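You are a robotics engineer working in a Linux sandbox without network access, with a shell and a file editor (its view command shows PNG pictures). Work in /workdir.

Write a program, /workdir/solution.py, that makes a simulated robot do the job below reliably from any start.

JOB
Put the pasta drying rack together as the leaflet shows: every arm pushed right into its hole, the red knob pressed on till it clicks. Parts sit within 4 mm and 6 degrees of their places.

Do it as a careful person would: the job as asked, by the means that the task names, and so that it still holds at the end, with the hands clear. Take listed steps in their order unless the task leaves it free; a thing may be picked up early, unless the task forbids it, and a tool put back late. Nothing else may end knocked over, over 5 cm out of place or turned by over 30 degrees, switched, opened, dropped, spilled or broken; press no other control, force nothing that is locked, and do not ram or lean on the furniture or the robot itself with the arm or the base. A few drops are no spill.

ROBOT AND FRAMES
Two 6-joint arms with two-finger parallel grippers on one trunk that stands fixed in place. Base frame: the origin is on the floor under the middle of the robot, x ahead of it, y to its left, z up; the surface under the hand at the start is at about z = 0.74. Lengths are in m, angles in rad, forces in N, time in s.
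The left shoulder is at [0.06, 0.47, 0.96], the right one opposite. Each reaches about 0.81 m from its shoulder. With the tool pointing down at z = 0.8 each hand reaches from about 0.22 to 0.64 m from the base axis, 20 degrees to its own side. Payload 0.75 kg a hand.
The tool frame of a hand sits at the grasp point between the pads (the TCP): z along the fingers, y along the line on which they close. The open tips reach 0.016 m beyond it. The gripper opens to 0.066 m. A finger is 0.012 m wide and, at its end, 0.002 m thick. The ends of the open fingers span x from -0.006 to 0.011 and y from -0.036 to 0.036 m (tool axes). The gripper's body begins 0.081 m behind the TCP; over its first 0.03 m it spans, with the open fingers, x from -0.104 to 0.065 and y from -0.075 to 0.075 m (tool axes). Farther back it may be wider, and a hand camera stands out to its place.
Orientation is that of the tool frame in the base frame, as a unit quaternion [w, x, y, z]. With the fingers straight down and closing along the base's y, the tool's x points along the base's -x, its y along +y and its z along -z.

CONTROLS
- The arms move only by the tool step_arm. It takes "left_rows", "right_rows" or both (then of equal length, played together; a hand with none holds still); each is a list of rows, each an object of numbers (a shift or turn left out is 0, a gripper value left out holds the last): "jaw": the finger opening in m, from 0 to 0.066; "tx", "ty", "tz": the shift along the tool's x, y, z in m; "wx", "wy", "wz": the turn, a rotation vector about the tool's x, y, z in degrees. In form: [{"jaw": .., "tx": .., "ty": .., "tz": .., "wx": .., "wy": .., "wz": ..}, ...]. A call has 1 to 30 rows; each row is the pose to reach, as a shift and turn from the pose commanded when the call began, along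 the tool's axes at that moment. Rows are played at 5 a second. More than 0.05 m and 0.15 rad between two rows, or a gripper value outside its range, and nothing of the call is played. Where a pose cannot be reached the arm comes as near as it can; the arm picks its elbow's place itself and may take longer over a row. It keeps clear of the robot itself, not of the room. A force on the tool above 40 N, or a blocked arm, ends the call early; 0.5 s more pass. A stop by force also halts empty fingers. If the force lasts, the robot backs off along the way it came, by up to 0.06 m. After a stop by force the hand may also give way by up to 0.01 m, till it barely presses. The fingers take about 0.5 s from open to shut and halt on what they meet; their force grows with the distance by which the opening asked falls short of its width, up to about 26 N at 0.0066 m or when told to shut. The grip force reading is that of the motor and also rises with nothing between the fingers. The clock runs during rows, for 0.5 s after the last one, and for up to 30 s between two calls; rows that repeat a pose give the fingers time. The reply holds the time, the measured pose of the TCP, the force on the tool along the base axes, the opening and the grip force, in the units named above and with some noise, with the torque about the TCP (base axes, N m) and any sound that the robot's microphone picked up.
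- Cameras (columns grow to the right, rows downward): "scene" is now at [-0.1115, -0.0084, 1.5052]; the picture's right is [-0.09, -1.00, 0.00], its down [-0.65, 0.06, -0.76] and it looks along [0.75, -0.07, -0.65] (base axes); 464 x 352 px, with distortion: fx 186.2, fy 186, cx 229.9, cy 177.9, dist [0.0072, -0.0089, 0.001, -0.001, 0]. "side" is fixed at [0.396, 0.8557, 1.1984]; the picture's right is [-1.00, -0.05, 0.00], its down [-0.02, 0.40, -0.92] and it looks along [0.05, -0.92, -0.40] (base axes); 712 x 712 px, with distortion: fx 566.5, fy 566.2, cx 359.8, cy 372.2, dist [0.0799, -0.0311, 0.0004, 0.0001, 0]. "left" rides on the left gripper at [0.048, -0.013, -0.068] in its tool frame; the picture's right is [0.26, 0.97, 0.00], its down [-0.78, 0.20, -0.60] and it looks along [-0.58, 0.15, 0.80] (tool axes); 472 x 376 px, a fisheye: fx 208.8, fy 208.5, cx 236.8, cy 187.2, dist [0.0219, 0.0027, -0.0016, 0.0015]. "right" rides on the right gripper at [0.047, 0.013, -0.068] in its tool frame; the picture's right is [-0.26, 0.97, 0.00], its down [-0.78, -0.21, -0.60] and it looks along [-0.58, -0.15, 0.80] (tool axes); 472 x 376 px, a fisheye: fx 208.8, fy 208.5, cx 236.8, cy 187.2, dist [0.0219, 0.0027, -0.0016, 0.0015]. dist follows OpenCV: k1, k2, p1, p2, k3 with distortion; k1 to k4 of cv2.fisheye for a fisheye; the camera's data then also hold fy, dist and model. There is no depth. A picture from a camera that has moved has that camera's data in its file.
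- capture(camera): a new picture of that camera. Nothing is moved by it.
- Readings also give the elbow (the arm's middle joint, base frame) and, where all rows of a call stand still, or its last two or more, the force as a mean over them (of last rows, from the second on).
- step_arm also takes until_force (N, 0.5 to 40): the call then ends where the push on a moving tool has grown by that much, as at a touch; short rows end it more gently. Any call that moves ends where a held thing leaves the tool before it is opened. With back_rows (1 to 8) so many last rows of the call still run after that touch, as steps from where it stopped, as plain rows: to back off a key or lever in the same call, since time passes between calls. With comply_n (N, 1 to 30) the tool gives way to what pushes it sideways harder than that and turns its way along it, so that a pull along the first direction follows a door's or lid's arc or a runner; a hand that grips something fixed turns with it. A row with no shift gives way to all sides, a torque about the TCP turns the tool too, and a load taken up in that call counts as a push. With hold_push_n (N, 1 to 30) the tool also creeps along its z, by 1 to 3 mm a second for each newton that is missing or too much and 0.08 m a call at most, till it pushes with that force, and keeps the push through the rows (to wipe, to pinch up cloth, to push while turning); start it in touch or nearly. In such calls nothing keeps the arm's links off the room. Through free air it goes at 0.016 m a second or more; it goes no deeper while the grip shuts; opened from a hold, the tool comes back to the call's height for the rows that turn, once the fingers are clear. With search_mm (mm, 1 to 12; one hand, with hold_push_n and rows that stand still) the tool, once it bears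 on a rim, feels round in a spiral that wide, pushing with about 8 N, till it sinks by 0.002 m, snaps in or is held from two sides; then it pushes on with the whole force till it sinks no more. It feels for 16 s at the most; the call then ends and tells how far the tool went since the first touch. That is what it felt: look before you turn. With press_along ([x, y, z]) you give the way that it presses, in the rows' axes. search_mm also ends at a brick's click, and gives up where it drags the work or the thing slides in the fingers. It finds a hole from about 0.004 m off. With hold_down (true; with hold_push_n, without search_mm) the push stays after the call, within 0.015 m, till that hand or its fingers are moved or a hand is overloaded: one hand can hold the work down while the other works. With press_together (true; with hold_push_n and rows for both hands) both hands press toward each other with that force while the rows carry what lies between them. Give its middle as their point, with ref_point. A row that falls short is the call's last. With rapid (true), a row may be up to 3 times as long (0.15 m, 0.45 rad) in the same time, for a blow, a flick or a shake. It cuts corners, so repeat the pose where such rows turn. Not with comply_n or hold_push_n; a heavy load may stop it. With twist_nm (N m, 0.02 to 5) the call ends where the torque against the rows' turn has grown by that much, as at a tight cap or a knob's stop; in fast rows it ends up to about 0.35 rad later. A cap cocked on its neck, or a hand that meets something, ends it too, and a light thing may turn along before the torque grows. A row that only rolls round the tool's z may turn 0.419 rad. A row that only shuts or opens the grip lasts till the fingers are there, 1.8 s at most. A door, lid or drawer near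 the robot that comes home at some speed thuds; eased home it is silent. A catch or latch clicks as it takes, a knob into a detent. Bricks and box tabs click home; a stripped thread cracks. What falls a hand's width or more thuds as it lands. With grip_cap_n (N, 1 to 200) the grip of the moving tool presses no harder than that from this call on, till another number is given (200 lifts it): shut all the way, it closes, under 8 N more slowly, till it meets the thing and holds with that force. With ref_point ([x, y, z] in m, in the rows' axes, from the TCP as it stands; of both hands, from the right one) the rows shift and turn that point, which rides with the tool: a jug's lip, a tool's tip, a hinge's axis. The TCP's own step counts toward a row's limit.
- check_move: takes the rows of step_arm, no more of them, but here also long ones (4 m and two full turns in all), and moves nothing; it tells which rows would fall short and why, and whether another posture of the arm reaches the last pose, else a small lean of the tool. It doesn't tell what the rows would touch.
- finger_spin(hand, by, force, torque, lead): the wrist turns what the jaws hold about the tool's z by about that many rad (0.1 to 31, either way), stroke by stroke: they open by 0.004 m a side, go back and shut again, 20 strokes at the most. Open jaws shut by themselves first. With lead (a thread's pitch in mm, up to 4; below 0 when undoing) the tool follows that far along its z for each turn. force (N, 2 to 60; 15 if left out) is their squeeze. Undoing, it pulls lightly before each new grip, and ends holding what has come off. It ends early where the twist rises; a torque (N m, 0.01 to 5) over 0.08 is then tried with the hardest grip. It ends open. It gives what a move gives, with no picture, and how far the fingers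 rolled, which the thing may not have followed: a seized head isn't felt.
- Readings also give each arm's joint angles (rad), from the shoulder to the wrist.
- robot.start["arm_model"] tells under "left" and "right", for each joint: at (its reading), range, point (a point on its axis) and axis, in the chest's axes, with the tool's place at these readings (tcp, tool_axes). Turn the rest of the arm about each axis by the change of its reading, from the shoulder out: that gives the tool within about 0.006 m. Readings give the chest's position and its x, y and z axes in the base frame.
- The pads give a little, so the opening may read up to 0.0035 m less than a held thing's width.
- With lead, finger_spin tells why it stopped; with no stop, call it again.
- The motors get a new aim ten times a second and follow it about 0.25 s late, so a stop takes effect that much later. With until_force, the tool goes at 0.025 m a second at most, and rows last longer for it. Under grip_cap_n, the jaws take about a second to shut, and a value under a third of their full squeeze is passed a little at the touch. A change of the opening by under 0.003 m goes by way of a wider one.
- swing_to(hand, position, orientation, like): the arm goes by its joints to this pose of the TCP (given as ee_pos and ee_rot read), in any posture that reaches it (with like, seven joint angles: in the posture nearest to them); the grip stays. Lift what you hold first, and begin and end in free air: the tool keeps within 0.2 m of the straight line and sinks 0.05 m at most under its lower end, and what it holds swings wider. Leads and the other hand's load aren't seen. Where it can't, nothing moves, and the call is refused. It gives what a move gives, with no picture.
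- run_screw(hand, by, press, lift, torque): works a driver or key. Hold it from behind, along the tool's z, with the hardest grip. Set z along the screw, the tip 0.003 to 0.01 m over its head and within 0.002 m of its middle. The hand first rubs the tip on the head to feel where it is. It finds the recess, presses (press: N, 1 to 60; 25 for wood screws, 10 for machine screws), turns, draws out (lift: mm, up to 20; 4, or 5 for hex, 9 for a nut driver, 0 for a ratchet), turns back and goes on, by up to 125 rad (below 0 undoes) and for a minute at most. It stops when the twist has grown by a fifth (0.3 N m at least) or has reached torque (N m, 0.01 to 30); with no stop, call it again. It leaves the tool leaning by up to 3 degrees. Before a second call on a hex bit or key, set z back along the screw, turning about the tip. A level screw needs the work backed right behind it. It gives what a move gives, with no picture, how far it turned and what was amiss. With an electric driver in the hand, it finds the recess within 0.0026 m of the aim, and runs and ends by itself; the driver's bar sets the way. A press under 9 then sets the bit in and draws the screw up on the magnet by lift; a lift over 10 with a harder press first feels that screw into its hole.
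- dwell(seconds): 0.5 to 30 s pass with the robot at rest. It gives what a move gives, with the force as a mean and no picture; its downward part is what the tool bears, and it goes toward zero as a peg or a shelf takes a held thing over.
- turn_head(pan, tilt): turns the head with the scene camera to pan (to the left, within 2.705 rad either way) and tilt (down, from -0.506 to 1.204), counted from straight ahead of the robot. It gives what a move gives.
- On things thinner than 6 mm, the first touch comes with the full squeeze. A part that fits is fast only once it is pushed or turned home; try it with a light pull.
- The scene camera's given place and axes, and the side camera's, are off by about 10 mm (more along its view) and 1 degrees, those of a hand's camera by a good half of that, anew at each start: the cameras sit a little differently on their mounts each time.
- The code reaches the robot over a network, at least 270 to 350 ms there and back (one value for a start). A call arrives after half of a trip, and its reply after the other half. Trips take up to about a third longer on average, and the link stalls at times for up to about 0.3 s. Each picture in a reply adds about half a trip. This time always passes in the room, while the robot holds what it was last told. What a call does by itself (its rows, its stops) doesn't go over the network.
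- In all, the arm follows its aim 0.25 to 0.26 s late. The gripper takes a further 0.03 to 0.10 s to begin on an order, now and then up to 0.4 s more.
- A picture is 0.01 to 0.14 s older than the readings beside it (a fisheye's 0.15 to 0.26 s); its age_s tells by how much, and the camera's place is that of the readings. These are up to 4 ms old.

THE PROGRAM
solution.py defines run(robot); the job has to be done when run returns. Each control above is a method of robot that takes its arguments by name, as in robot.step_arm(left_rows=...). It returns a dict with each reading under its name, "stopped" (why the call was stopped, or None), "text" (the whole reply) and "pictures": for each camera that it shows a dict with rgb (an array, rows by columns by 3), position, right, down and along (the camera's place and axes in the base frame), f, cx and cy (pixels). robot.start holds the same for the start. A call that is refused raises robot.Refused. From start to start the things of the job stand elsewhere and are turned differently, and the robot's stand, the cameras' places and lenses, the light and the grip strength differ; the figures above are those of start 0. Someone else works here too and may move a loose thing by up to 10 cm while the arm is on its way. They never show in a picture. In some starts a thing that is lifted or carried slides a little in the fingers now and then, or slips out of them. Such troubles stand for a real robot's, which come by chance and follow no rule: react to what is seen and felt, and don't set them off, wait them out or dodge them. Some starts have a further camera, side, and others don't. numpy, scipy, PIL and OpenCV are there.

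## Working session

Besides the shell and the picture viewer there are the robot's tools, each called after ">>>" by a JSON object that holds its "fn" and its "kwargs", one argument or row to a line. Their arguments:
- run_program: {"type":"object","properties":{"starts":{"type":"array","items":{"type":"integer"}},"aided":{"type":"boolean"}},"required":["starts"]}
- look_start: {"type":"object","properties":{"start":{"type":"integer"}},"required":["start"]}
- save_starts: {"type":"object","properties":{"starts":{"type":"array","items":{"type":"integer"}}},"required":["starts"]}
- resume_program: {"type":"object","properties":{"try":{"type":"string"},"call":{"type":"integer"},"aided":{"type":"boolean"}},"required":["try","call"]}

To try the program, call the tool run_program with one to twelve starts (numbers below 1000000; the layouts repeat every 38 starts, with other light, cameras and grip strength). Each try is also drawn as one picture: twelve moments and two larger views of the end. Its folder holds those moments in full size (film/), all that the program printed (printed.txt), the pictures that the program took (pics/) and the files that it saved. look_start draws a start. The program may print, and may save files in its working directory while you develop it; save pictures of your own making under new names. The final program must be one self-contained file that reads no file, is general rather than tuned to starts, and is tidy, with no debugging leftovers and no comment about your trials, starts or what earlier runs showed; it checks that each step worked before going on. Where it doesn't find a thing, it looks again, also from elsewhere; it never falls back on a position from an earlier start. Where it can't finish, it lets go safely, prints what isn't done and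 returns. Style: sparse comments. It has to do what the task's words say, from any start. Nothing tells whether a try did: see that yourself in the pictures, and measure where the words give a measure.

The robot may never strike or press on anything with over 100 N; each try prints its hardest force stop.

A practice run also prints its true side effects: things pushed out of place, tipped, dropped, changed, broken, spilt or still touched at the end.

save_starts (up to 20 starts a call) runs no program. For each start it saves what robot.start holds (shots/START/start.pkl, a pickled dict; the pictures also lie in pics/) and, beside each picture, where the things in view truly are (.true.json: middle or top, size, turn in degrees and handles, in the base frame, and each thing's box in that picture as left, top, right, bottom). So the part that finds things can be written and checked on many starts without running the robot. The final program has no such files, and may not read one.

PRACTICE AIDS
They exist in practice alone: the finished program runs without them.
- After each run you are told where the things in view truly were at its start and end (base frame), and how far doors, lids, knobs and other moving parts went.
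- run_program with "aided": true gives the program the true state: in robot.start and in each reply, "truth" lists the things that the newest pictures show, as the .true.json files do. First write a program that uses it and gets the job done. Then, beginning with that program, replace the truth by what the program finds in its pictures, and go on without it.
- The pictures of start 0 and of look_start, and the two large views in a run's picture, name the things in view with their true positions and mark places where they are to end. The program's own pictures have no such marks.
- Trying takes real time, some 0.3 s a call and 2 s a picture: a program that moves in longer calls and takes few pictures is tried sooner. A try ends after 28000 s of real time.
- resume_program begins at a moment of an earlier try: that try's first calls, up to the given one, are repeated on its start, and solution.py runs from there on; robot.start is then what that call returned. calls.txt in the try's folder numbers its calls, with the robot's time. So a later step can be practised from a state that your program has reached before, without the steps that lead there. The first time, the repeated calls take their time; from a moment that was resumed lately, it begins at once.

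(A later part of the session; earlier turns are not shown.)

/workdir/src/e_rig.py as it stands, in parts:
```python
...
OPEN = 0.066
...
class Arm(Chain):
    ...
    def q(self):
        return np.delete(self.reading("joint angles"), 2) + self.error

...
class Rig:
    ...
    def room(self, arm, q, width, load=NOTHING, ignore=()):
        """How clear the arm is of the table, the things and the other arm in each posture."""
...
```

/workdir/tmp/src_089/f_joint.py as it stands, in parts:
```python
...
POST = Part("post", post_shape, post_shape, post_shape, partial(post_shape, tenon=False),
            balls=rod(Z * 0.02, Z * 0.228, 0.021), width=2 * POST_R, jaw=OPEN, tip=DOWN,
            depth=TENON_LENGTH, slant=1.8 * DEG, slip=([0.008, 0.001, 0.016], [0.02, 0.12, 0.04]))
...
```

```bash
cd /workdir && sed -n 255,405p src/g_job.py; cat tmp/r19.py; echo ------; cat tmp/r18.py
```

```text
    def entries(self, arm, part, G, holes):
        """For each way into a hole: its cost, and the postures along it."""
        q, ease = arm.ease([entry(part, H, G) for _, H in holes])
        # Gripped steeply, a dowel shows its own hand too little of the post at the low holes.
        blind = (part is DOWEL and holes[0][1][2, 3] < 0.89) * 4 * max(0.68 - G[2, 2], 0)
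        cost = np.array([cost for cost, _ in holes]) + blind - 3 * ease + 0.15 * np.abs(q[:, 1, 3])
        return cost + 100 * (ease < 0.04) + 100 * awkward(part, G), q

    def plan(self, arm, part, spot, holes):
        """The best grasp that the arm can reach and bring to a hole: cost, part's pose, grasp, posture before it."""
        options = list(grasps(part, spot.pose))
        q, ease = arm.ease([[T @ G @ frame(-Z * 0.04), T @ G, frame(Z * 0.05) @ T @ G] for _, T, G in options])
        best, fallen = (100, None, None, None), part is POST and spot.pose[2, 2] < 0.9
        variety = np.random.default_rng(self.tries).random(len(options)) * 0.4 * (self.tries > 1)
        for k in np.flatnonzero(ease > 0.04):
            cost, T, G = options[k]
            cost += 0.15 * abs(q[k, 1, 3]) - 3 * ease[k] + variety[k]
            cost += 8 * fallen * sum(norm((T @ G)[:3, 3] - p) < 0.022 for p in self.blocked)
            if holes:
                limit = 5 if part is KNOB else MAKESHIFT if fallen else 200
                cost += min(self.entries(arm, part, G, holes)[0].min(), limit)
            if cost < best[0]:
                room = self.room(arm, q[k], part.jaw, ignore=(spot.name, "other arm")).min()
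                off_rack = spacing(arm.body(q[k], part.jaw), self.bodies.get("rack", NOTHING)).min()
                cost += (300 if fallen else 60) * max(0.004 - room, 0) + 100 * (room < -0.012)
                cost += 10 * max(0.04 - off_rack, 0)
                best = cheapest([best, (cost, T, G, q[k, 0])])
        return best

    def close_on(self, arm, part, shape, T, G):
        """Homes in on the part from a little way off, and grips it."""
        for far in (True, False):
            view = arm.look()
            pose = locate(view, shape, T, view.doubt(T, 0.002), part.name, far).pose
            T = pose if part is POST else respun(pose, T)
            if far:
                arm.slide(T @ G @ frame(-Z * (0.022 if part is STRAY else 0.015)))
        if part is STRAY:
            arm.touch(T @ G)
        else:
            arm.slide(T @ G)
            arm.settle(T @ G, 0.0015, 3)
        held = inv(arm.pose) @ T
        arm.clasp(part.width)
        if not -0.006 < arm.width - part.width < 0.003:
            self.let_go(arm, part)
            raise Trouble(f"the fingers missed the {part.name}")
        return frame(-Y * apply(held, G[:3, 3] * Z)[1]) @ held

    def fetch(self, arm, part, spot, holes):
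        self.tried.append(spot.pose[:3, 3])
        cost, T, G, q = self.plan(arm, part, spot, holes)
        above = [arm.trace([T @ G @ frame(-Z * 0.07), frame(Z * up) @ T @ G @ frame(-Z * back)], q)
                 for up, back in ((0.05, 0.1), (0.02, 0.1), (0.02, 0.07))]
        arm.travel(next((path[-1] for path in above if path is not None), q), part.jaw)
        for k in range(1 if part is DOWEL else 3):
            seen = self.recognise(arm.look(), part, T)
            if k and norm(gap(T, seen)[3:]) < 0.2:
                break
            if part is DOWEL and seen[2, 3] < BOARD_TOP + 0.011:
                part, holes = STRAY, []
            if part is not STRAY and norm((seen - T)[:2, 3]) < 0.018:
                self.correct((seen - T)[:3, 3] * [1, 1, 0], seen[:3, 3], 0.25)
            self.bodies[spot.name] = placed(seen, part.balls)
            cost, T, G, q = self.plan(arm, part, Spot(spot.name, seen), holes)
            if cost > 50:
                raise Trouble(f"the {part.name} is out of reach")
            arm.travel(q, part.jaw)
        self.blocked.append((T @ G)[:3, 3])
        arm.held = self.close_on(arm, part, part.loose_shape, T, G)
        self.blocked.pop()
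        arm.part, arm.origin = part, arm.pose @ arm.held
        self.vacated += [frame(arm.origin[:3, 3], aim(heading(arm.origin[:, 2]), 0))] * (part is DOWEL)
        del self.bodies[spot.name]
        self.tried.pop()
        if part is POST and T[2, 2] < 0.9 and cost > MAKESHIFT - 3:
            self.drag(arm)
            raise Trouble("the post lies too far off")
        arm.slide(frame(Z * 0.05) @ arm.pose, step=0.006)
        felt(arm)

    def drag(self, arm):
        """Draws the fallen post over the table toward the shoulder, as far as the way is clear."""
        way = unit((arm.shoulder - arm.pose[:3, 3]) * [1, 1, 0])
        poses = [frame(way * d + Z * 0.001) @ arm.pose for d in np.arange(0, 0.125, 0.01)]
        q = arm.trace(poses, arm.q)
        if q is not None:
            room = self.room(arm, q, arm.width, arm.load)
            arm.slide(poses[np.cumprod(room[1:] > room[0] - 0.003).sum()], step=0.005, free=False)
        self.let_go(arm, POST)

    def fetch_any(self, part, holes):
        spot = min(self.candidates(part), key=lambda spot: self.failures(spot.pose))
        cost, arm = cheapest((self.plan(arm, part, spot, holes)[0], arm) for arm in self.arms)
        if cost > 50:
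            self.tried.append(spot.pose[:3, 3])
            raise Trouble(f"the {part.name} is out of reach")
        self.fetch(arm, part, spot, holes)
        return arm

    def let_go(self, arm, part):
        arm.slide(arm.pose, free=False)
        arm.part = None
        arm.grip(part.width + 0.007)
        arm.grip(part.jaw)
        arm.slide(arm.pose @ frame(-Z * 0.05))

    def free_rests(self, arm):
        """Poses of the hand, with costs, that lay its dowel in a rest. One that hangs swings level as it lands."""
        held = swung(arm.held, min(120 * DEG - np.arccos(arm.held[2, 2]), 0))
        G = inv(held)
        G = frame(-Z * (G[2, 3] - np.clip(G[2, 3], -0.025, 0.025))) @ turn(-Z * heading(G[:, 2])) @ G
        rests = [(0, T) for T in self.vacated] + [(2, board @ rest) for board, _ in self.slabs[1:] for rest in RESTS]
        costs, rests = zip(*[(cost, T @ end) for cost, T in rests for end in (np.eye(4), DOWN)])
        loose = np.vstack([NOTHING] + [balls for name, balls in self.bodies.items() if "arm" in name])
        room = spacing(np.array([placed(T, DOWEL.balls) for T in rests]), loose).min(1)
        return [T @ G for T in rests], costs + 200 * (0.02 - room).clip(0)

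    def berths(self, arm):
        """Poses of the hand, with their costs, that lay its knob on the open table so that it can be taken properly."""
        reach, apart = (norm((FIELD - p)[..., :2], axis=2) for p in (arm.shoulder, self.foot[:3, 3]))
        cost = np.abs(reach - 0.44) + 6 * (0.07 - self.scene.open_table()).clip(0)
        cost += 3 * (0.24 - apart).clip(0) + 0.2 * apart
        place = FIELD.reshape(-1, 3)[cost.argmin()] + Z * (TABLE + 0.018)
        poses = [frame(place, R) @ frame(-arm.held[:3, 3]) for R in FROM_ABOVE]
        axes = np.array([(T @ arm.held)[:3, 2] for T in poses])
        ease = arm.ease([[frame(place, aim(heading(-axis), 55 * DEG, np.pi))] for axis in axes])[1]
        return poses, 4 * np.abs(axes[:, 2] - 0.33) + 20 * (axes[:, 2] - 0.5).clip(0) - 3 * ease.clip(-0.3)

    def put_back(self, arm):
        with suppress(Unseen):
            felt(arm)
        if arm.part is POST:
            poses, cost = [arm.origin @ inv(arm.held)], 0
        else:
            poses, cost = self.berths(arm) if arm.part is KNOB else self.free_rests(arm)
        lift = 0.05 if arm.part is POST else 0.09
        q, ease = arm.ease([[frame(Z * up) @ T for up in (lift, 0.002)] for T in poses])
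        room = self.room(arm, q[:, 1], arm.part.jaw, ignore=("other arm",))
        k = np.argmin(cost - 2 * ease + 200 * (0.004 - room).clip(0) + 100 * (ease < 0.02))
        if ease[k] < 0:
            raise Trouble(f"the {arm.part.name} can't be put back")
        arm.travel(q[k, 0])
        arm.settle(frame(Z * 0.022) @ poses[k], 0.002)
        arm.slide(frame(Z * 0.002) @ poses[k], step=0.004, free=False)
        self.let_go(arm, arm.part)

    # -------------------------------------------------------- the steps

    def bring(self, arm, holes, see, side, elevation, distance):
        """Sets up the other hand to watch, then carries the held part to the hole."""
exec(open('tools/dv.py').read())
L=load('093_start1193'); S=pickle.load(open('/workdir/runs/093_start1193/states.pkl','rb')); print({k:pickle.loads(v)[0] for k,v in S.items()})
name,a,st=pickle.loads(S[max(k for k in S if k<124)])
class R: start=L[0][2]; Refused=Exception
j=Job(R); arms=st.pop('arms'); j.__dict__.update(st)
for arm,d in zip(j.arms,arms): arm.__dict__.update(d)
j.park=lambda *a:None
def ov(pan=0):
    v=View(L[124][2]['pictures']['scene']); v.pose=frame(j.skew)@v.pose; return Overview(v)
j.overview=ov; j.survey(); arm=j.left
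for c in (148,151,161,163,165,167,168):
    j.state=L[c][2]
    if 'left_ee_pos' not in j.state: continue
    b=arm.body(arm.q,OPEN)[0]; k=(b[:,2]-b[:,3]).argmin()
    print(c,L[c][0],'room %.3f'%j.room(arm,arm.q,OPEN,ignore=('other arm','post 0'))[0],'lowest ball',k,len(b),b[k],arm.pose[:3,3])
lying=frame([.6,.2,.76],aim(0,0))
for cost,T,G in grasps(POST,lying):
    h,ang=(G@frame(PAD))[2,3],np.arccos(G[2,2])/DEG
    if abs(G[1,2])>1e-3 and abs(G[0,2])>1e-3: continue
    if not any(abs(h-x)<.005 for x in(.105,.15,.195)): continue
    c,q=j.entries(arm,POST,G,j.sockets())
    print('h %.3f ang %.0f'%(h,ang),c.round(1),j.room(arm,q[:,2],OPEN,ignore=('other arm','post 0')).round(3))
------
exec(open('tools/dv.py').read())
def pic(run,n):
    d=json.load(open(f'/workdir/runs/{run}/pics/{n}.json')); d['rgb']=cv2.imread(f'/workdir/runs/{run}/pics/{n}.png')[...,::-1].copy(); return d
class R: start=load('090_start1176')[0][2]; Refused=Exception
j=Job(R); j.park=lambda *a:None; j.overview=lambda pan=0:Overview(View(pic('089_start1176','084_scene')))
j.survey(); print(list(j.bodies))
T=j.spots[POST][0].pose@frame(Z*0); T[2,3]=0.776
for flip in (0,1):
  P=T@frame(Z*(POST_LENGTH+TENON_LENGTH))@DOWN if flip else T
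  j.blocked=[]
  for k in range(5):
    t=time.time(); o=[j.plan(a,POST,Spot('post 0',P),j.sockets()) for a in j.arms]; b=cheapest(o)
    print(flip,[round(x[0],1) for x in o],'height %.3f'%(b[2]@frame(PAD))[2,3],'angle %.0f'%(np.arccos(b[2][2,2])/DEG),'%.1fs'%(time.time()-t)); j.blocked.append((b[1]@b[2])[:3,3])
```

```bash
cd /workdir && cat src/e_rig.py; cat src/z_run.py; diff -r src tmp/src_089
```

```text
# ---------------------------------------------------------------- driving the robot

OPEN = 0.066


class Trouble(Exception):
    """A step didn't work."""


class Unseen(Trouble):
    """A thing wasn't where it was looked for."""


class Stuck(Trouble):
    """The held part has to be put down and taken anew."""


def friction_band(chain, q):
    """How far each joint rests from its command after a move up, and after a move down."""
    elbow, wrist, T = chain.links(q)
    way = unit(wrist - chain.shoulder - np.outer(wrist[:, 2] - chain.shoulder[2], Z))
    e, w, t = (((p - chain.shoulder) * way).sum(1) for p in (elbow, wrist, T[:, :3, 3]))
    a, b = (e + w + t)[:, None] / 3, ((w + t) / 2 - e)[:, None]
    up = np.array([-2.9, -0.4, -4, -2.6, -3, -2.3]) + a * [0, 14, 0, 0, 0, 0] + b * [0, 0, 19, 0, 0, 0]
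    down = np.array([2.7, 0.5, 3.3, 0.7, 4, 1]) + a * [0, 85, 0, 0, 0, 0] + b * [0, 0, 39, 0, 0, 0]
    return up / 1000, down / 1000


def straight(A, B, step=0.01):
    x = gap(A, B)
    n = int(max(norm(x[:3]) / step, norm(x[3:]) / (5 * step))) + 1
    return [A @ twist(x * (k + 1) / n) for k in range(n)]


class Arm(Chain):
    """Poses and postures have the readings' error taken out; only command and orders are in the robot's terms."""

    def __init__(self, rig, side):
        super().__init__(side)
        self.rig, self.side = rig, side
        self.error, self.bias = np.zeros(6), np.zeros(6)
        self.command = self.pose
        self.mount = self.camera_fix = None
        self.part = self.held = self.origin = None

    def reading(self, name):
        return self.rig.state[f"{self.side}_{name}"]

    @property
    def q(self):
        return np.delete(self.reading("joint angles"), 2) + self.error

    @property
    def correction(self):
        return self.forward(self.q) @ inv(self.forward(self.q - self.error))

    @property
    def pose(self):
        R = Rotation.from_quat(np.roll(self.reading("ee_rot"), -1)).as_matrix()
        return self.correction @ frame(self.reading("ee_pos"), R)

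    @property
    def width(self):
        return self.reading("width")

    @property
    def load(self):
        return placed(self.held, self.part.balls) if self.part else NOTHING

    def balls(self):
        return self.body(self.q, self.width, self.load)[0]

    def play(self, poses, jaw=None, **options):
        rows = []
        for T in poses:
            rows += straight(rows[-1] if rows else self.command, T, 0.028)
        for k in range(0, len(rows), 30):
            shifts = [gap(self.command, T) * np.repeat([1, 1 / DEG], 3) for T in rows[k:k + 30]]
            shifts = [dict(zip(("tx", "ty", "tz", "wx", "wy", "wz"), x.tolist())) for x in shifts]
            shifts = shifts if jaw is None else [dict(x, jaw=jaw) for x in shifts]
            reply = self.rig.call("step_arm", **{self.side + "_rows": shifts}, **options)
            self.command = rows[k:k + 30][-1]
            if reply["stopped"]:
                self.resync()
                raise Trouble(f"the {self.side} arm was stopped: {reply['stopped']}")

    def lead(self, path, before):
        """The commands that bring the joints to the postures of path in spite of friction and sag."""
        way = np.clip(np.diff(path, axis=0, prepend=before[None]) / 0.001, -1, 1)
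        up, down = friction_band(self, path)
        return path - (up + down) / 2 - way * (up - down) / 2 - self.bias - self.error

    def exact_q(self):
        path = self.trace([self.pose], self.q)
        return self.q if path is None else path[0]

    def learn(self, q):
        miss = self.exact_q() - q
        if np.abs(miss).max() < 0.1:
            self.bias = np.clip(self.bias + 0.6 * np.clip(miss, -0.02, 0.02), -0.04, 0.04)

    def swing(self, q):
        order = self.lead(q[None], self.q)[0]
        T = self.forward(order)
        reply = self.rig.call("swing_to", hand=self.side, position=T[:3, 3].tolist(),
                              orientation=np.roll(Rotation.from_matrix(T[:3, :3]).as_quat(), 1).tolist(),
                              like=np.insert(order, 2, 0).tolist())
        self.command = T
        return reply

    def resync(self):
        try:
            self.swing(self.q)
        except Trouble:
            self.command = inv(self.correction) @ self.pose

    def slide(self, *poses, step=0.01, free=True, **options):
        """Straight from where the hand is through the poses; free: nothing is touched at the end."""
        line_up = [self.pose]
        for T in poses:
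            line_up += straight(line_up[-1], T, step)
        path = self.trace(line_up[1:], self.q)
        if path is None:
            raise Trouble(f"the {self.side} arm can't reach")
        self.play(self.forward(self.lead(path, self.exact_q())), **options)
        if free:
            self.learn(path[-1])

    def settle(self, T, tolerance=0.001, tries=4):
        for _ in range(tries):
            x = gap(self.pose, T)
            if norm(x[:3]) < tolerance and norm(x[3:]) < 15 * tolerance:
                break
            self.slide(T)

    def touch(self, T):
        """Goes toward T as far as the fingertips can."""
        with suppress(Trouble):
            self.slide(T, step=0.004, free=False, until_force=12)

    def glide(self, q, **options):
        self.play(self.forward(self.lead(steps(self.q, q), self.q)), **options)

    def rise(self, height=1.1):
        """Lifts the hand by the shoulder, which takes it straight up at first."""
        path = self.q - np.outer(np.arange(0, 1, 0.02), np.eye(6)[1])
        self.glide(path[np.argmax(self.forward(path)[:, 2, 3] > height)])

    def nudge(self, *shifts, **options):
        """Small moves on from the present command, with the slack of joints that turn back taken up first."""
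        q = self.exact_q()
        path, order = self.trace([frame(shift) @ self.pose for shift in shifts], q), self.trace([self.command], q)
        if path is None or order is None:
            raise Trouble(f"the {self.side} arm can't reach")
        orders, order = [], order[0]
        for before, goal in zip([q, *path], path):
            way = np.sign(goal - before) * (np.abs(goal - before) > 0.0015)
            order = order + goal - before
            order = order + way * (way * (self.lead(goal[None], before)[0] - order) - 0.004).clip(0)
            orders.append(order)
        self.play(self.forward(np.array(orders)), **options)

    def stages(self, a, b):
        """Splits a joint move so that the tool runs nearly straight in each part."""
        tips = self.forward(np.linspace(a, b, 9))[:, :3, 3]
        if norm(tips - np.linspace(tips[0], tips[-1], 9), axis=1).max() < 0.035 and np.abs(b - a).max() < 2:
            return [b]
        return self.stages(a, (a + b) / 2) + self.stages((a + b) / 2, b)

    def elbow_room(self, q, width=OPEN):
        return spacing(self.body(q, width, self.load), self.rig.other(self).balls()).min()

    def sweep(self, q):
        """One joint move. With the post on an outstretched arm it goes slowly, or its inertia would read as a blow."""
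        reply = None
        if self.part is not POST or min(self.q[2], q[2]) > 1.25:
            with suppress(Trouble):
                reply = self.swing(q)
        if reply is None:
            self.glide(q)
        if reply and reply["stopped"] or np.abs(self.q - q).max() > 0.25:
            self.resync()
            raise Trouble(f"the {self.side} arm was stopped on its way")

    def travel(self, goal, jaw=None):
        width = max(self.width, jaw or 0)
        route = find_path(self, self.q, goal, lambda q: self.rig.room(self, q, width, self.load))
        if route is None or self.elbow_room(goal, width) < -0.003:
            raise Trouble(f"no clear way for the {self.side} arm")
        for a, b in zip(route, route[1:]):
            for q in self.stages(a, b):
                self.sweep(q)
        self.learn(goal)
        if jaw is not None and abs(jaw - self.width) > 0.002:
            self.grip(jaw)

    def grip(self, jaw, force=200):
        self.play([self.command] * 2, min(jaw, OPEN), grip_cap_n=force)

    def clasp(self, width):
        """Shuts with full force, but gently at first: a jolt can topple parts and shake arms out of the post."""
        self.grip(width + 0.007)
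        self.grip(0, 4)
        before = self.reading("grasp_force")
        self.grip(0)
        if self.reading("grasp_force") < before + 3:
            self.grip(width + 0.004)
            self.grip(0)

    def look(self):
        view = View(self.rig.picture(self.side))
        view.pose = self.correction @ view.pose @ self.camera_fix
        view.tool = view.pose @ inv(self.mount)
        return view.without(finger_hulls(view.tool, self.width))

    def calibrate(self):
        """Finds how the camera truly sits on the hand from the outline of the open fingers."""
        view = View(self.rig.picture(self.side))
        fit = view.search(fingers_shape(self.width), self.pose, spread(0.006, 0.008, view.eye(self.pose)), 4000)
        if fit.share < 0.65:
            return False
        self.mount = inv(fit.pose) @ view.pose
        self.camera_fix = inv(view.pose) @ self.pose @ self.mount
        return True


class Rig:
    def __init__(self, robot):
        self.robot, self.state = robot, robot.start
        self.left, self.right = Arm(self, "left"), Arm(self, "right")
        self.arms = self.left, self.right
        self.bodies, self.slabs, self.snaps, self.tries = {}, [], 0, 0

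    def call(self, name, **arguments):
        try:
            reply = getattr(self.robot, name)(**arguments)
        except self.robot.Refused as refusal:
            raise Trouble(f"{name} was refused: {refusal}")
        self.snaps += any(word in str(reply.get("heard")) for word in ("snap", "click"))
        if "left_ee_pos" in reply:
            self.state = reply
        return reply

    def picture(self, camera):
        return self.call("capture", camera=camera)["pictures"][camera]

    def other(self, arm):
        return self.left if arm is self.right else self.right

    def room(self, arm, q, width, load=NOTHING, ignore=()):
        """How clear the arm is of the table, the things and the other arm in each posture."""
        bodies = arm.body(q, width, load)
        things = [balls for name, balls in self.bodies.items() if name not in ignore]
        things += [] if "other arm" in ignore else [self.other(arm).balls()]
        x, z, r = bodies[..., 0], bodies[..., 2], bodies[..., 3]
        room = np.minimum(spacing(bodies, np.vstack(things + [NOTHING])), z - r - TABLE)
        for T, half in self.slabs:
            P = apply(inv(T), bodies[..., :3])
            outside = np.dstack([np.abs(P[..., :2]) - half, P[..., 2]])
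            room = np.minimum(room, norm(outside.clip(0), axis=2) - r)
        trunk = np.maximum(x - 0.17, z - 0.92) - r
        return np.minimum(room, trunk).min(1)


def run(robot):
    job = Job(robot)
    agenda = job.agenda()
    try:
        for name in list(agenda):
            job.attempt(agenda[name])
            del agenda[name]
        print("The rack is put together.")
    except Trouble as trouble:
        print(f"Stopped because {trouble}. Not done: {', '.join(agenda)}.")
    try:
        job.attempt(job.stand_clear)
    except Trouble as trouble:
        print(f"The hands aren't clear because {trouble}.")
diff -r src/c_shapes.py tmp/src_089/c_shapes.py
16d15
< HOLDER = frame([0.11, -0.03, 0.02])  # the top of the block for the post, on the left board
diff -r src/g_job.py tmp/src_089/g_job.py
41c41
<         heights, angles = (0.15, 0.18, 0.12, 0.195, 0.105, 0.225, 0.04), (125, 115, 135, 105, 95, 145, 85, 75, 60, 45)
---
>         heights, angles = (0.15, 0.18, 0.12, 0.225, 0.04), (125, 115, 135, 105, 95, 145, 85, 75, 60, 45)
66c66
<         self.spots, self.vacated, self.tried, self.blocked = {}, [], [], []
---
>         self.spots, self.vacated, self.tried = {}, [], []
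151,153c151
<         if self.rack is None:
<             self.slabs += [(T @ HOLDER, (0.033, 0.033)) for T in self.scene.boards if T[1, 3] > 0]
<         else:
---
>         if self.rack is not None:
272d269
<             cost += 8 * fallen * sum(norm((T @ G)[:3, 3] - p) < 0.022 for p in self.blocked)
279,280c276
<                 cost += (300 if fallen else 60) * max(0.004 - room, 0) + 100 * (room < -0.012)
<                 cost += 10 * max(0.04 - off_rack, 0)
---
>                 cost += 60 * max(0.004 - room, 0) + 100 * (room < -0.012) + 10 * max(0.04 - off_rack, 0)
323d318
<         self.blocked.append((T @ G)[:3, 3])
325d319
<         self.blocked.pop()
```

```bash
cd /workdir && sed -n 403,452p src/g_job.py; grep -n "def ease" -A22 src/d_arm.py; cat exp/droptest.py; cat exp/r1176.py; cat exp/dev.py
```

```text
    def bring(self, arm, holes, see, side, elevation, distance):
        """Sets up the other hand to watch, then carries the held part to the hole."""
        watcher, part = self.other(arm), arm.part
        seen = site = None
        for _ in range(4):
            options = holes()
            cost, q = self.entries(arm, part, inv(arm.held), options)
            k = cost.argmin()
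            if cost[k] > 50:
                raise Stuck(f"the {part.name} can't be brought to its hole like this")
            H = options[k][1]
            if seen is not None and norm(gap(H, before)[:3]) < 0.015 and norm(gap(H, before)[3:]) < 0.3:
                break
            before, hand = H, arm.forward(q[k, 0])
            target = apply(H, -Z * 0.025) + Z * 0.02 if part is DOWEL else H[:3, 3]
            self.watch(watcher, target, heading(hand[:3, 2]) + side * watcher.flip[1], elevation, distance,
                       np.vstack(arm.body(q[k], arm.width, arm.load)))
            site, seen = see(watcher)
        arm.travel(q[k, 0])
        return watcher, site, seen, inv(site) @ H

    def see_foot(self, arm, learn=False):
        view = arm.look()
        fit = locate(view, foot_shape, self.foot, view.doubt(self.foot, 0.02, 0.07), "foot", True)
        foot = view.upright(fit.pose, FOOT_TOP)
        if learn:
            shift = foot[:3, 3] - self.foot[:3, 3]
            self.skew = self.skew + shift
            self.correct(shift, foot[:3, 3], np.inf)
        self.foot = foot
        return foot, fit.pose

    def work_place(self):
        """The place for the foot that suits both arms best, with a clear way to it and room to turn."""
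        start = self.foot[:3, 3]
        places = lattice(np.arange(0.38, 0.6, 0.01), np.arange(-0.14, 0.15, 0.01), [FOOT_TOP])
        ways = start + (places - start)[:, None] * np.linspace(0.3, 1, 8)[:, None]
        room = {f"board {k}": norm((np.abs(apply(inv(T), ways)[..., :2]) - half).clip(0), axis=2)
                for k, (T, half) in enumerate(self.slabs[1:])}
        room.update({name: norm(ways[..., None, :2] - balls[:, :2], axis=3).min(2) - 0.02
                     for name, balls in self.bodies.items() if name != "rack"})
        cost = norm((places[:, :2] - HOME) * [1.5, 1], axis=1)
        cost += 10 * (0.126 - np.min([*room.values(), np.ones(ways.shape[:2])], 0)).clip(0).max(1)
        lasting = [r[:, -1] for name, r in room.items() if not name.startswith("post")]
        return places[np.argmin(cost + 0.5 * (0.17 - np.min([*lasting, np.ones(len(places))], 0)).clip(0))]

    def astray(self):
        return (self.work_place() - self.rack[:3, 3]) * [1, 1, 0]

88:    def ease(self, tracks, branch=0):
89-        """Postures along each track of poses, and how easily the arm follows it (below 0: it can't)."""
90-        q, margin = self.inverse(np.array(tracks))
91-        q = q[:, branch].reshape(len(tracks), -1, 6)
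92-        margin = np.minimum(margin[:, branch].reshape(q.shape[:2]), np.abs(q[..., 4]) - 0.15).min(1)
93-        return q, np.clip(1.3 - np.abs(np.diff(q, axis=1, prepend=q[:, :1])).max((1, 2)), None, margin.clip(None, 0.35))
94-
95-    def body(self, q, width, load=NOTHING):
96-        """Balls of fingers, load, palm and arm, in that order, for each posture."""
97-        elbow, wrist, T = self.links(q)
98-        finger = FINGER + [0, width / 2, 0, 0]
99-        hand = np.vstack([finger, finger * [1, -1, 1, 1], load, PALM * np.r_[self.flip, 1]])
100-        centres = hand[:, :3] @ T[:, :3, :3].transpose(0, 2, 1) + T[:, None, :3, 3]
101-        arm = [wrist + (elbow - wrist) * t for t in np.linspace(0.13, 1, 7)] + [(elbow + self.shoulder) / 2]
102-        radii = np.r_[hand[:, 3], [0.036] * 6, 0.05, 0.05]
103-        centres = np.concatenate([centres, np.stack(arm, 1)], 1)
104-        return np.concatenate([centres, np.broadcast_to(radii[:, None], centres.shape[:2] + (1,))], 2)
105-
106-
107-def spacing(bodies, balls):
108-    """For each ball of each body, the room to the nearest of the other balls."""
109-    if not len(balls):
110-        return np.ones(bodies.shape[:2])
import zlib
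_plan=Job.plan
def plan(s,arm,part,spot,holes):
    o=_plan(s,arm,part,spot,holes)
    if part is POST and o[1] is not None: say('  plan',arm.side,'%.1f'%o[0],'height %.3f'%(o[2]@frame(PAD))[2,3],'angle %.0f'%(np.arccos(o[2][2,2])/DEG))
    return o
Job.plan=plan
def main(r):
    rng=np.random.default_rng(zlib.crc32(r.start['pictures']['scene']['rgb'].tobytes())); j=Job(r); todo=['drop']
    def before_bring(s,arm,holes,*a):
        if todo:
            todo.pop(0); c,q=s.entries(arm,arm.part,inv(arm.held),holes())
            route=find_path(arm,arm.q,q[c.argmin(),0],lambda q:j.room(arm,q,arm.width,arm.load))
            path=[q for a,b in zip(route,route[1:]) for q in steps(a,b,0.1)]; n=int(rng.integers(len(path)))
            for q in path[:n+1][::-1][::4][::-1]: arm.sweep(q)
            with suppress(Trouble): arm.slide(frame(Z*.02)@arm.pose@twist(np.r_[0,0,0,rng.normal(0,.07,3)]))
            say('DROP at',arm.pose[:3,3]); arm.grip(min(arm.width+0.012,OPEN)); arm.slide(arm.pose@frame(-Z*.03)); arm.grip(0); raise Trouble('dropped')
    hook(Job,'bring',None,before_bring)
    try:
        for s in list(j.agenda().values())[:4]: j.attempt(s)
        print('POST IN')
    except Trouble as t: print('GAVE UP',t)
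    j.attempt(j.stand_clear); j.survey()
_plan=Job.plan
def plan(s,arm,part,spot,holes):
    o=_plan(s,arm,part,spot,holes)
    if part is POST and o[1] is not None: say('  plan',arm.side,'%.1f'%o[0],'height %.3f'%(o[2]@frame(PAD))[2,3],'angle %.0f'%(np.arccos(o[2][2,2])/DEG))
    return o
Job.plan=plan
def main(r):
    j=Job(r)
    try:
        for s in list(j.agenda().values())[:4]: j.attempt(s)
    except Trouble as t: print('GAVE UP',t)
    j.attempt(j.stand_clear); j.survey()
import pickle,time,traceback,sys
np.set_printoptions(precision=4, suppress=True, linewidth=200)
class _Log:
    n=0; f=open('log.pkl','wb')
    def append(s,x): pickle.dump(x,s.f); s.f.flush(); s.n+=1
    def __len__(s): return s.n
SPENT={}; LOG=_Log(); NOTES=[]; DEV=open('dev.txt','w'); T0=time.time(); ROB=[None]; JOB=[None]
def say(*a): print('%4d'%(len(LOG)-1),*a,file=DEV,flush=True)
class Logged:
    def __init__(s,r):
        s._r=r; s.start=r.start; s.Refused=r.Refused; LOG.append(('start',{},r.start)); s.truth=r.start.get('truth') or []; ROB[0]=s; s.known={}; s.watch()
    def watch(s):
        for n in ('rack foot','rack post','top knob'):
            for t in s.thing(n):
                c=np.array(t['centre'])
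                if n in s.known and norm(c-s.known[n])>0.02 and c[2]<0.88 and (n!='top knob' or c[2]<.78): say('MOVED',n,s.known[n],c,t['tilt'])
                s.known[n]=c
    def __getattr__(s,n):
        f=getattr(s._r,n)
        def g(**k):
            t0=time.time()
            try: o=f(**k); SPENT[n]=SPENT.get(n,0)+time.time()-t0
            except s.Refused as e: say("REFUSED",n,e); raise
            LOG.append((n,k,o))
            if o.get('pictures') and 'truth' in o: s.truth=o['truth']; s.watch()
            ex=[l for l in o['text'].split('\n') if not l.startswith(('t:','left_','right_','chest','head','taken','left joints allow','right joints allow','every row','stops so far'))]
            if ex: say('NOTE',n,ex)
            return o
        return g
    def thing(s,n): return [t for t in s.truth if t['name']==n]
def mm(x): return (np.asarray(x)*np.repeat([1000,1/DEG],3)[:len(x)]).round(1)
def tr(n):
    return [(t['centre'],t['yaw'],t['tilt']) for t in ROB[0].thing(n) if n!='drying arm' or t['centre'][2]>.8]
def true_depths():
    r=ROB[0]; p=r.thing('rack post'); f=r.known.get('rack foot')
    if not p or f is None: return None
    c=np.array(p[0]['centre']); out={}
    for t in r.thing('drying arm'):
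        d=np.array(t['centre'])
        if d[2]>.83:
            ax=c+(c-f)*[1,1,0]*(d[2]-c[2])/0.105; i=int(round((d[2]-0.8505)/0.01662)); out[i]=round(1000*(0.095-norm((d-ax)[:2])),1)
    return dict(sorted((k,float(v)) for k,v in out.items()))
def hook(cls,name,after=None,before=None):
    f=getattr(cls,name) if cls else globals()[name]
    def g(*a,**k):
        if before: before(*a,**k)
        o=f(*a,**k)
        if after: after(o,*a,**k)
        return o
    setattr(cls,name,g) if cls else globals().__setitem__(name,g)
_vi=View.__init__
def _init(s,*a,**k): _vi(s,*a,**k); s.call=len(LOG)-1
View.__init__=_init
def keep(view,shape,fit,tag): NOTES.append(dict(call=view.call,tag=tag,share=fit.share,T=fit.pose,cam=view.pose,uv=np.float32(view.project(apply(fit.pose,shape(view.eye(fit.pose))[:,:3])))))
_loc=locate
def locate(view,shape,T,cov,what,wide=False,others=()):
    fit=view.search(shape,T,cov) if wide else view.follow(shape,T,cov)
    for o in others:
      if fit.share<0.72:
        f2=view.search(shape,*o)
        if f2.score>fit.score+3 and f2.share>fit.share+.16: say('   wider',what,'%.2f %.2f'%(fit.share,f2.share),'%.1f %.1f'%(fit.score,f2.score),mm(gap(T,f2.pose)),mm(gap(T,fit.pose))); fit=f2
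    keep(view,shape,fit,what); NOTES[-1].update(prior=T,cov=cov,free=np.packbits(view.free>0.5))
    if wide or fit.share<0.6 or fit.surprise>6: say('   see',what,'%.2f %.0f'%(fit.share,fit.surprise),mm(gap(T,fit.pose)))
    class V:
        search=follow=staticmethod(lambda *a:fit)
    return _loc(V,shape,T,cov,what,wide)
hook(Joint,'compare',lambda o,s,v,a,b:say('     cmp %.2f %.2f'%(a.share,b.share),mm(gap(np.eye(4),o[0])),'sd',mm(np.sqrt(np.diag(o[1])))[:5],'read',mm(gap(np.eye(4),s.offset()))[:5]))
hook(Joint,'progress',lambda o,s:say('   progress',mm(np.array([o[0][2],o[1]])),mm(o[0][:2]),'%.0fN'%s.arm.reading('grasp_force'),true_depths() if s.part is DOWEL else tr({POST:'rack post',KNOB:'top knob'}[s.part]),[t[2] for t in tr('rack post')]))
hook(Joint,'creep',lambda o,s,*a:say('      creep',mm(s.offset()[:3,3])))
hook(Job,'survey',lambda o,s:say('SURVEY t=%d real=%d'%(s.state['t'],time.time()-T0),'foot',s.foot[:2,3],tr('rack foot'),{p.name:len(v) for p,v in s.spots.items()},true_depths()))
hook(Job,'close_on',lambda o,s,arm,part,*a:say('  gripped',arm.side,part.name,arm.width,mm(gap(a[-1],inv(o)))))
hook(Job,'turn_rack',lambda o,s,a:say('  turned',s.rack[:2,3],'%.0f'%(heading(s.rack[:,0])/DEG),tr('rack post'),tr('rack foot')),lambda s,a:say('TURN %.0f'%(a/DEG),'%.0f'%(heading(s.rack[:,0])/DEG),tr('rack post')))
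hook(Job,'register',lambda o,s:say('  errors',[(a.error/DEG).round(1) for a in s.arms],s.skew))
hook(Job,'work_place',lambda o,s:say('  place',o[:2],s.foot[:2,3]))
hook(Job,'see_foot',lambda o,s,*a:say('    foot',o[0][:2,3],'%.0f'%(heading(o[0][:,0])/DEG),tr('rack foot')))
_ls=least_squares
def least_squares(*a,**k):
    f=_ls(*a,**k); say('  misfit max %.1f rms %.2f'%(np.abs(f.fun).max(),np.sqrt((f.fun**2).mean()))); return f
def _g(o,s,arm,i): say('  gauge',i,'%.1f'%(1000*o[0]),true_depths())
hook(Job,'gauge',_g)
hook(Job,'seek',lambda o,s,n:(n!='foot' or s.pan) and say('  seek',n,len(o)))
hook(Job,'recognise',lambda o,s,v,p,T:p is KNOB and say('  knob seen',o[:3,3],'tilt %.0f head %.0f'%(np.arccos(o[2,2])/DEG,heading(o[:,2])/DEG),tr('top knob')))
hook(Joint,'press',lambda o,s:say('  pressed',o,tr('top knob')))
def loose(): return [(t['name'][-4:],t['centre'],t['yaw']) for t in ROB[0].truth if t['name'] in('drying arm','rack post') and t['centre'][2]<.8 and not .7685<t['centre'][2]<.7715]
hook(Job,'put_back',lambda o,s,a:say('PUT BACK'))
hook(Job,'survey',lambda o,s:(s.spots[STRAY] or loose()) and say('  STRAYS',[(x.pose[:2,3].round(3).tolist(),round(heading(x.pose[:,2])/DEG)) for x in s.spots[STRAY]],loose()))
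hook(Job,'recover',None,lambda s,t:(say('TROUBLE',repr(sys.exc_info()[1]),[(f.name,f.lineno) for f in traceback.extract_tb(sys.exc_info()[2])][1:])))
def _a(s,step):
    JOB[0]=s; name=getattr(step,'func',step).__name__; a=getattr(step,'args',()); say('STEP',name,a)
    st={k:v for k,v in s.__dict__.items() if k in KEEP}; st['arms']=[{k:v for k,v in arm.__dict__.items() if k in('command','bias','error','mount','camera_fix')} for arm in s.arms]
    STATES[len(LOG)-1]=pickle.dumps((name,a,st))
STATES={}; KEEP=('skew','foot','rack','count','tried','pan')
hook(Job,'attempt',None,_a)
main=run
def run(robot):
    try: main(Logged(robot))
    except Exception: say(traceback.format_exc()); print('CRASH',repr(sys.exc_info()[1]))
    finally:
        say('END real=%d'%(time.time()-T0),{k:int(v) for k,v in SPENT.items()}); pickle.dump(NOTES,open('notes.pkl','wb')); pickle.dump(STATES,open('states.pkl','wb'))
```

```bash
cd /workdir && python3 - <<'E'
p='src/g_job.py'; s=open(p).read()
s=s.replace("""        cost = np.array([cost for cost, _ in holes]) + blind - 3 * ease + 0.15 * np.abs(q[:, 1, 3])
""","""        cost = np.array([cost for cost, _ in holes]) + blind - 3 * ease + 0.15 * np.abs(q[:, 1, 3])
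        if part is POST:
            cost += 30 * (self.room(arm, q[:, 2], OPEN, ignore=("other arm", "post 0")) < 0.02)
""")
s=s.replace("""        arm.part, arm.origin = part, arm.pose @ arm.held
""","""        arm.part, arm.origin, arm.taken_at = part, arm.pose @ arm.held, arm.pose
""")
s=s.replace("""            poses, cost = [arm.origin @ inv(arm.held)], 0
""","""            poses, cost = [arm.origin @ inv(arm.held), arm.taken_at], np.array([0, 3])
""")
open(p,'w').write(s)
p='src/e_rig.py'; s=open(p).read()
s=s.replace("self.part = self.held = self.origin = None","self.part = self.held = self.origin = self.taken_at = None")
open(p,'w').write(s)
E
./build.sh r1176; cat tools/dv.py; python3 tmp/r19.py; python3 tmp/r18.py; grep -n "TROUBLE\|plan\|PUT\|DROP\|STEP\|GAVE" runs/093_start1187/dev.txt | head -50; ls runs | tail -20
```

```text
import sys,glob,pickle,json,time
sys.path.insert(0,'/workdir/tools')
for f in sorted(glob.glob('/workdir/src/[a-y]_*.py')): exec(compile(open(f).read(),f,'exec'))
np.set_printoptions(precision=4, suppress=True, linewidth=170)
import cam
def q2R(q): return Rotation.from_quat([q[1],q[2],q[3],q[0]]).as_matrix()
def tool(o,h): return frame(o[h+'_ee_pos'],q2R(o[h+'_ee_rot']))
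def load(run):
    f=open((glob.glob(f'/workdir/runs/{run}/log.pkl')+glob.glob(f'/workdir/runs/{run}*/log.pkl'))[0],'rb'); L=[]
    while True:
        try: x=pickle.load(f)
        except Exception: return L
        if isinstance(x,list): return x
        L.append(x)
def shots(L,c):
    last=None
    for i,l in enumerate(L):
        n,o=l[0],l[2]
        if 'left_ee_pos' in o: last=o
        if n=='capture' and c in o['pictures']: yield i,o['pictures'][c],last,o.get('truth')
def draw(v,items,sc=2,gamma=1):
    im=cv2.resize((255*(v.rgb[...,::-1]/255)**gamma*(0.7+0.3*v.free[...,None])).astype(np.uint8),None,fx=sc,fy=sc,interpolation=cv2.INTER_CUBIC)
    for (shape,T),c in zip(items,[(255,0,0),(0,255,0),(255,255,0),(255,0,255),(0,0,255)]*9):
        for u in v.project(apply(T,shape(v.eye(T))[:,:3])): cv2.circle(im,tuple(int(a) for a in np.clip((u+0.5)*sc,-1e4,1e4)),1,c,-1)
    return im
def crop(im,c,half,sc):
    c=np.clip((np.array(c)+.5)*sc,0,[im.shape[1],im.shape[0]]).astype(int); return cv2.copyMakeBorder(im,half,half,half,half,0)[c[1]:c[1]+2*half,c[0]:c[0]+2*half]
def sheet(ims,cols,out='/workdir/tmp/a.png',labels=None):
    h=max(i.shape[0] for i in ims); w=max(i.shape[1] for i in ims); S=np.zeros(((len(ims)+cols-1)//cols*h,cols*w,3),np.uint8)
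    for k,im in enumerate(ims):
        im=im.copy()
        if labels: cv2.putText(im,str(labels[k]),(3,14),0,0.5,(0,255,0),1)
        S[k//cols*h:k//cols*h+im.shape[0],k%cols*w:k%cols*w+im.shape[1]]=im
    cv2.imwrite(out,S)
def bundle(items,mk,g0,gs,iters=6,scale=None,reaches=(2,2)):
    # items: [view,T,cov,prior,arg]; mk(g,arg)->shape ; shared parameters g
    g=np.array(g0,float); gs=np.array(gs,float); n=len(g)
    for it in range(iters):
        Hs=np.diag(gs**-2.); bs=(g0-g)/gs**2; sh=[]
        for I in items:
            v,T,cov,prior,arg=I; f=v.refine(mk(g,arg),T,cov,reaches,prior); I[1]=T=f.pose; sh.append(f.share); eye=v.eye(T)
            E=mk(g,arg)(eye); uv,nr,pol,J=v.linearise(T,E); off,w,seen=v.probe(uv,nr,pol,2); w=w/(1+(off/0.7)**2)**2
            try: Jg=np.stack([((mk(g+np.eye(n)[i]*1e-6,arg)(eye)[:,:3]-E[:,:3])*J[:,:3]).sum(1)/1e-6 for i in range(n)],1)
            except ValueError: continue
            A=np.c_[Jg,J]; H=A.T@(A*w[:,None]); b=A.T@(w*off); H[n:,n:]+=inv(cov)*.5; b[n:]+=inv(cov)*.5@gap(T,prior)
            K=H[:n,n:]@inv(H[n:,n:]); Hs+=H[:n,:n]-K@H[n:,:n]; bs+=b[:n]-K@b[n:]
        g=g+np.linalg.solve(Hs,bs); print(it,'share %.3f'%np.mean(sh),(g*(1000 if scale is None else np.array(scale))).round(2))
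    print('sd',(np.sqrt(np.diag(inv(Hs)))*0.3*(1000 if scale is None else np.array(scale))).round(2))
    return g
def notes(run): return pickle.load(open((glob.glob(f'/workdir/runs/{run}/notes.pkl')+glob.glob(f'/workdir/runs/{run}*/notes.pkl'))[0],'rb'))
def noteview(L,n):
    c=[k for k in L[n['call']][2]['pictures']][0]; v=View(L[n['call']][2]['pictures'][c],n.get('cam'))
    if 'tool' in n:
        v=v.without(finger_hulls(n['tool'],n['width']))
    return v
def commands(L,upto):
    cmd={s:tool(L[0][2],s) for s in ('left','right')}
    for n,k,o in L[:upto+1]:
        if n=='swing_to': cmd[k['hand']]=frame(k['position'],q2R(k['orientation']))
        for s in cmd:
            if n=='step_arm' and s+'_rows' in k:
                x=k[s+'_rows'][-1]; cmd[s]=cmd[s]@twist(np.array([x.get(a,0) for a in ('tx','ty','tz','wx','wy','wz')])*np.repeat([1,DEG],3))
    return cmd
def nview(L,n):
    v=View(list(L[n['call']][2]['pictures'].values())[0],n['cam'])
    if 'free' in n: v.free=np.float32(np.unpackbits(n['free'])[:v.free.size].reshape(v.free.shape))
    return v
{0: 'prepare', 9: 'g', 37: 'place_foot', 38: 'set_post', 225: 'stand_clear'}
148 swing_to room 0.065 lowest ball 30 41 [0.4102 0.1804 0.8749 0.035 ] [0.4773 0.0193 0.9716]
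151 step_arm room 0.022 lowest ball 30 41 [0.4115 0.1927 0.8309 0.035 ] [0.4796 0.0321 0.9285]
161 step_arm room 0.002 lowest ball 30 41 [0.4117 0.1948 0.809  0.035 ] [0.4798 0.0344 0.9066]
163 step_arm room -0.008 lowest ball 30 41 [0.4115 0.1949 0.7977 0.035 ] [0.4792 0.0351 0.897 ]
165 step_arm room -0.008 lowest ball 30 41 [0.4121 0.1945 0.7974 0.035 ] [0.4796 0.0349 0.8971]
167 step_arm room -0.009 lowest ball 30 41 [0.4129 0.1956 0.7974 0.035 ] [0.481  0.0361 0.8975]
168 step_arm room -0.014 lowest ball 30 41 [0.4025 0.2224 0.7895 0.035 ] [0.4633 0.065  0.8975]
h 0.152 ang 125 [132.2 133.7   0.1   0. ] [ 0.    -0.001  0.04   0.095]
h 0.151 ang 115 [132.3 133.9  -0.   -0. ] [-0.007 -0.007  0.035  0.078]
h 0.152 ang 135 [132.1 133.3 100.2  -0.3] [0.006 0.005 0.042 0.096]
h 0.151 ang 105 [132.4 134.1   0.   -0.2] [-0.016 -0.013  0.027  0.07 ]
h 0.150 ang 95 [132.5 134.3 130.3   0. ] [-0.021 -0.02   0.016  0.053]
h 0.152 ang 145 [131.9 133.  100.4  -0.5] [0.012 0.01  0.039 0.09 ]
h 0.150 ang 85 [132.6 134.4 130.5   0.3] [-0.029 -0.027  0.002  0.044]
h 0.149 ang 75 [132.6 134.5 130.9   0.4] [-0.036 -0.033 -0.014  0.031]
h 0.148 ang 60 [132.7 134.4 131.7  30.6] [-0.047 -0.043 -0.033  0.01 ]
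h 0.148 ang 45 [132.6 134.1 132.  131.2] [-0.056 -0.052 -0.04  -0.033]
h 0.197 ang 125 [132.4 133.8 100.3  -0.1] [0.01  0.008 0.046 0.105]
h 0.196 ang 115 [132.5 134.1 100.2  -0.1] [0.003 0.002 0.044 0.095]
h 0.197 ang 135 [132.3 133.5 100.5  -0.4] [0.016 0.014 0.044 0.103]
h 0.196 ang 105 [132.5 134.2   0.   -0.2] [-0.004 -0.005  0.038  0.084]
h 0.195 ang 95 [132.5 134.3  -0.   -0.1] [-0.014 -0.012  0.03   0.064]
h 0.197 ang 145 [102.1 133.2 100.6  -0.2] [0.022 0.019 0.028 0.096]
h 0.195 ang 85 [132.5 134.4 130.2   0.1] [-0.019 -0.018  0.019  0.057]
h 0.194 ang 75 [132.5 134.4 130.5   0.3] [-0.027 -0.025  0.006  0.059]
h 0.194 ang 60 [132.5 134.2 131.    0.4] [-0.038 -0.035 -0.018  0.048]
h 0.193 ang 45 [132.4 133.9 131.7  30.8] [-0.047 -0.044 -0.037  0.012]
h 0.107 ang 125 [132.1 133.5  -0.1   0.1] [-0.01  -0.01   0.031  0.064]
h 0.106 ang 115 [132.2 133.8   0.1  -0. ] [-0.016 -0.016  0.023  0.05 ]
h 0.107 ang 135 [131.9 133.2   0.   -0.1] [-0.004 -0.004  0.035  0.063]
h 0.106 ang 105 [132.4 134.1 130.3  -0.2] [-0.024 -0.022  0.012  0.033]
h 0.105 ang 95 [132.6 134.3 130.6  30.2] [-0.031 -0.028 -0.002  0.016]
h 0.107 ang 145 [131.7 132.8 100.2  -0.4] [0.002 0.001 0.035 0.062]
h 0.105 ang 85 [132.7 134.5 131.   30.4] [-0.038 -0.035 -0.02  -0.001]
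h 0.104 ang 75 [132.8 134.6 131.7  30.5] [-0.045 -0.041 -0.03  -0.014]
h 0.103 ang 60 [132.9 134.6 131.9 131. ] [-0.056 -0.051 -0.036 -0.035]
h 0.103 ang 45 [132.9 134.3 132.2 131.6] [-0.065 -0.054 -0.064 -0.078]
['rails 0', 'rails 1', 'post 0', 'arm 0', 'arm 1', 'arm 2', 'arm 3', 'arm 4', 'arm 5', 'arm 6', 'arm 7', 'knob 0']
0 [np.float64(-0.6), 100] height 0.107 angle 125 0.4s
0 [np.float64(0.7), 100] height 0.197 angle 145 0.4s
0 [np.float64(1.7), 100] height 0.151 angle 115 0.4s
0 [np.float64(7.4), 100] height 0.107 angle 125 0.4s
0 [np.float64(8.7), 100] height 0.197 angle 145 0.5s
1 [np.float64(-0.9), 100] height 0.182 angle 125 0.4s
1 [np.float64(1.1), 100] height 0.152 angle 135 0.4s
1 [np.float64(2.3), 100] height 0.122 angle 125 0.4s
1 [np.float64(7.1), 100] height 0.182 angle 125 0.4s
1 [np.float64(9.1), 100] height 0.152 angle 135 0.4s
1:   0 STEP prepare ()
2:   9 STEP g ()
26:  39 STEP place_foot ()
34:  53 STEP set_post ()
37:  54   plan left -1.8 height 0.202 angle 145
38:  54   plan left -1.8 height 0.202 angle 145
40:  57   plan left -1.8 height 0.202 angle 145
45:  73 DROP at [0.4453 0.0905 1.0945]
47:  76 TROUBLE Trouble('dropped') [('set_post', 1789), ('g', 2075), ('before_bring', 2145)]
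59:  95   plan left -1.3 height 0.152 angle 125
60:  95   plan left -1.3 height 0.152 angle 125
62:  98   plan left 1.4 height 0.118 angle 60
68: 111 TROUBLE Stuck("the post can't be brought to its hole like this") [('set_post', 1789), ('g', 2076), ('bring', 1704)]
73: 117 TROUBLE Stuck("the post can't be brought to its hole like this") [('set_post', 1789), ('g', 2076), ('bring', 1704)]
77: 120 TROUBLE Stuck("the post can't be brought to its hole like this") [('set_post', 1789), ('g', 2076), ('bring', 1704)]
81: 123 TROUBLE Stuck("the post can't be brought to its hole like this") [('set_post', 1789), ('g', 2076), ('bring', 1704)]
85: 126 TROUBLE Stuck("the post can't be brought to its hole like this") [('set_post', 1789), ('g', 2076), ('bring', 1704)]
89: 129 TROUBLE Stuck("the post can't be brought to its hole like this") [('set_post', 1789), ('g', 2076), ('bring', 1704)]
93: 132 TROUBLE Stuck("the post can't be brought to its hole like this") [('set_post', 1789), ('g', 2076), ('bring', 1704)]
97: 135 TROUBLE Stuck("the post can't be brought to its hole like this") [('set_post', 1789), ('g', 2076), ('bring', 1704)]
101: 138 TROUBLE Stuck("the post can't be brought to its hole like this") [('set_post', 1789), ('g', 2076), ('bring', 1704)]
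103: 140 STEP stand_clear ()
105: 141 TROUBLE Trouble("the post can't be put back") [('stand_clear', 2006), ('g', 2076), ('put_back', 1687)]
107: 143 TROUBLE Trouble("the post can't be put back") [('stand_clear', 2006), ('g', 2076), ('put_back', 1687)]
109: 145 TROUBLE Trouble("the post can't be put back") [('stand_clear', 2006), ('g', 2076), ('put_back', 1687)]
111: 147 TROUBLE Trouble("the post can't be put back") [('stand_clear', 2006), ('g', 2076), ('put_back', 1687)]
114: 150 TROUBLE Trouble("the post can't be put back") [('stand_clear', 2006), ('g', 2076), ('put_back', 1687)]
116: 152 TROUBLE Trouble("the post can't be put back") [('stand_clear', 2006), ('g', 2076), ('put_back', 1687)]
118: 154 TROUBLE Trouble("the post can't be put back") [('stand_clear', 2006), ('g', 2076), ('put_back', 1687)]
120: 156 TROUBLE Trouble("the post can't be put back") [('stand_clear', 2006), ('g', 2076), ('put_back', 1687)]
122: 158 TROUBLE Trouble("the post can't be put back") [('stand_clear', 2006), ('g', 2076), ('put_back', 1687)]
124: 160 TROUBLE Trouble("the post can't be put back") [('stand_clear', 2006), ('g', 2076), ('put_back', 1687)]
089_start1180
089_start1181
089_start1182
089_start1183
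089_start1184
090_start1176
091_start1176
092_start1176
093_start1185
093_start1186
093_start1187
093_start1188
093_start1189
093_start1190
093_start1191
093_start1192
093_start1193
093_start1194
093_start1195
093_start1196
```

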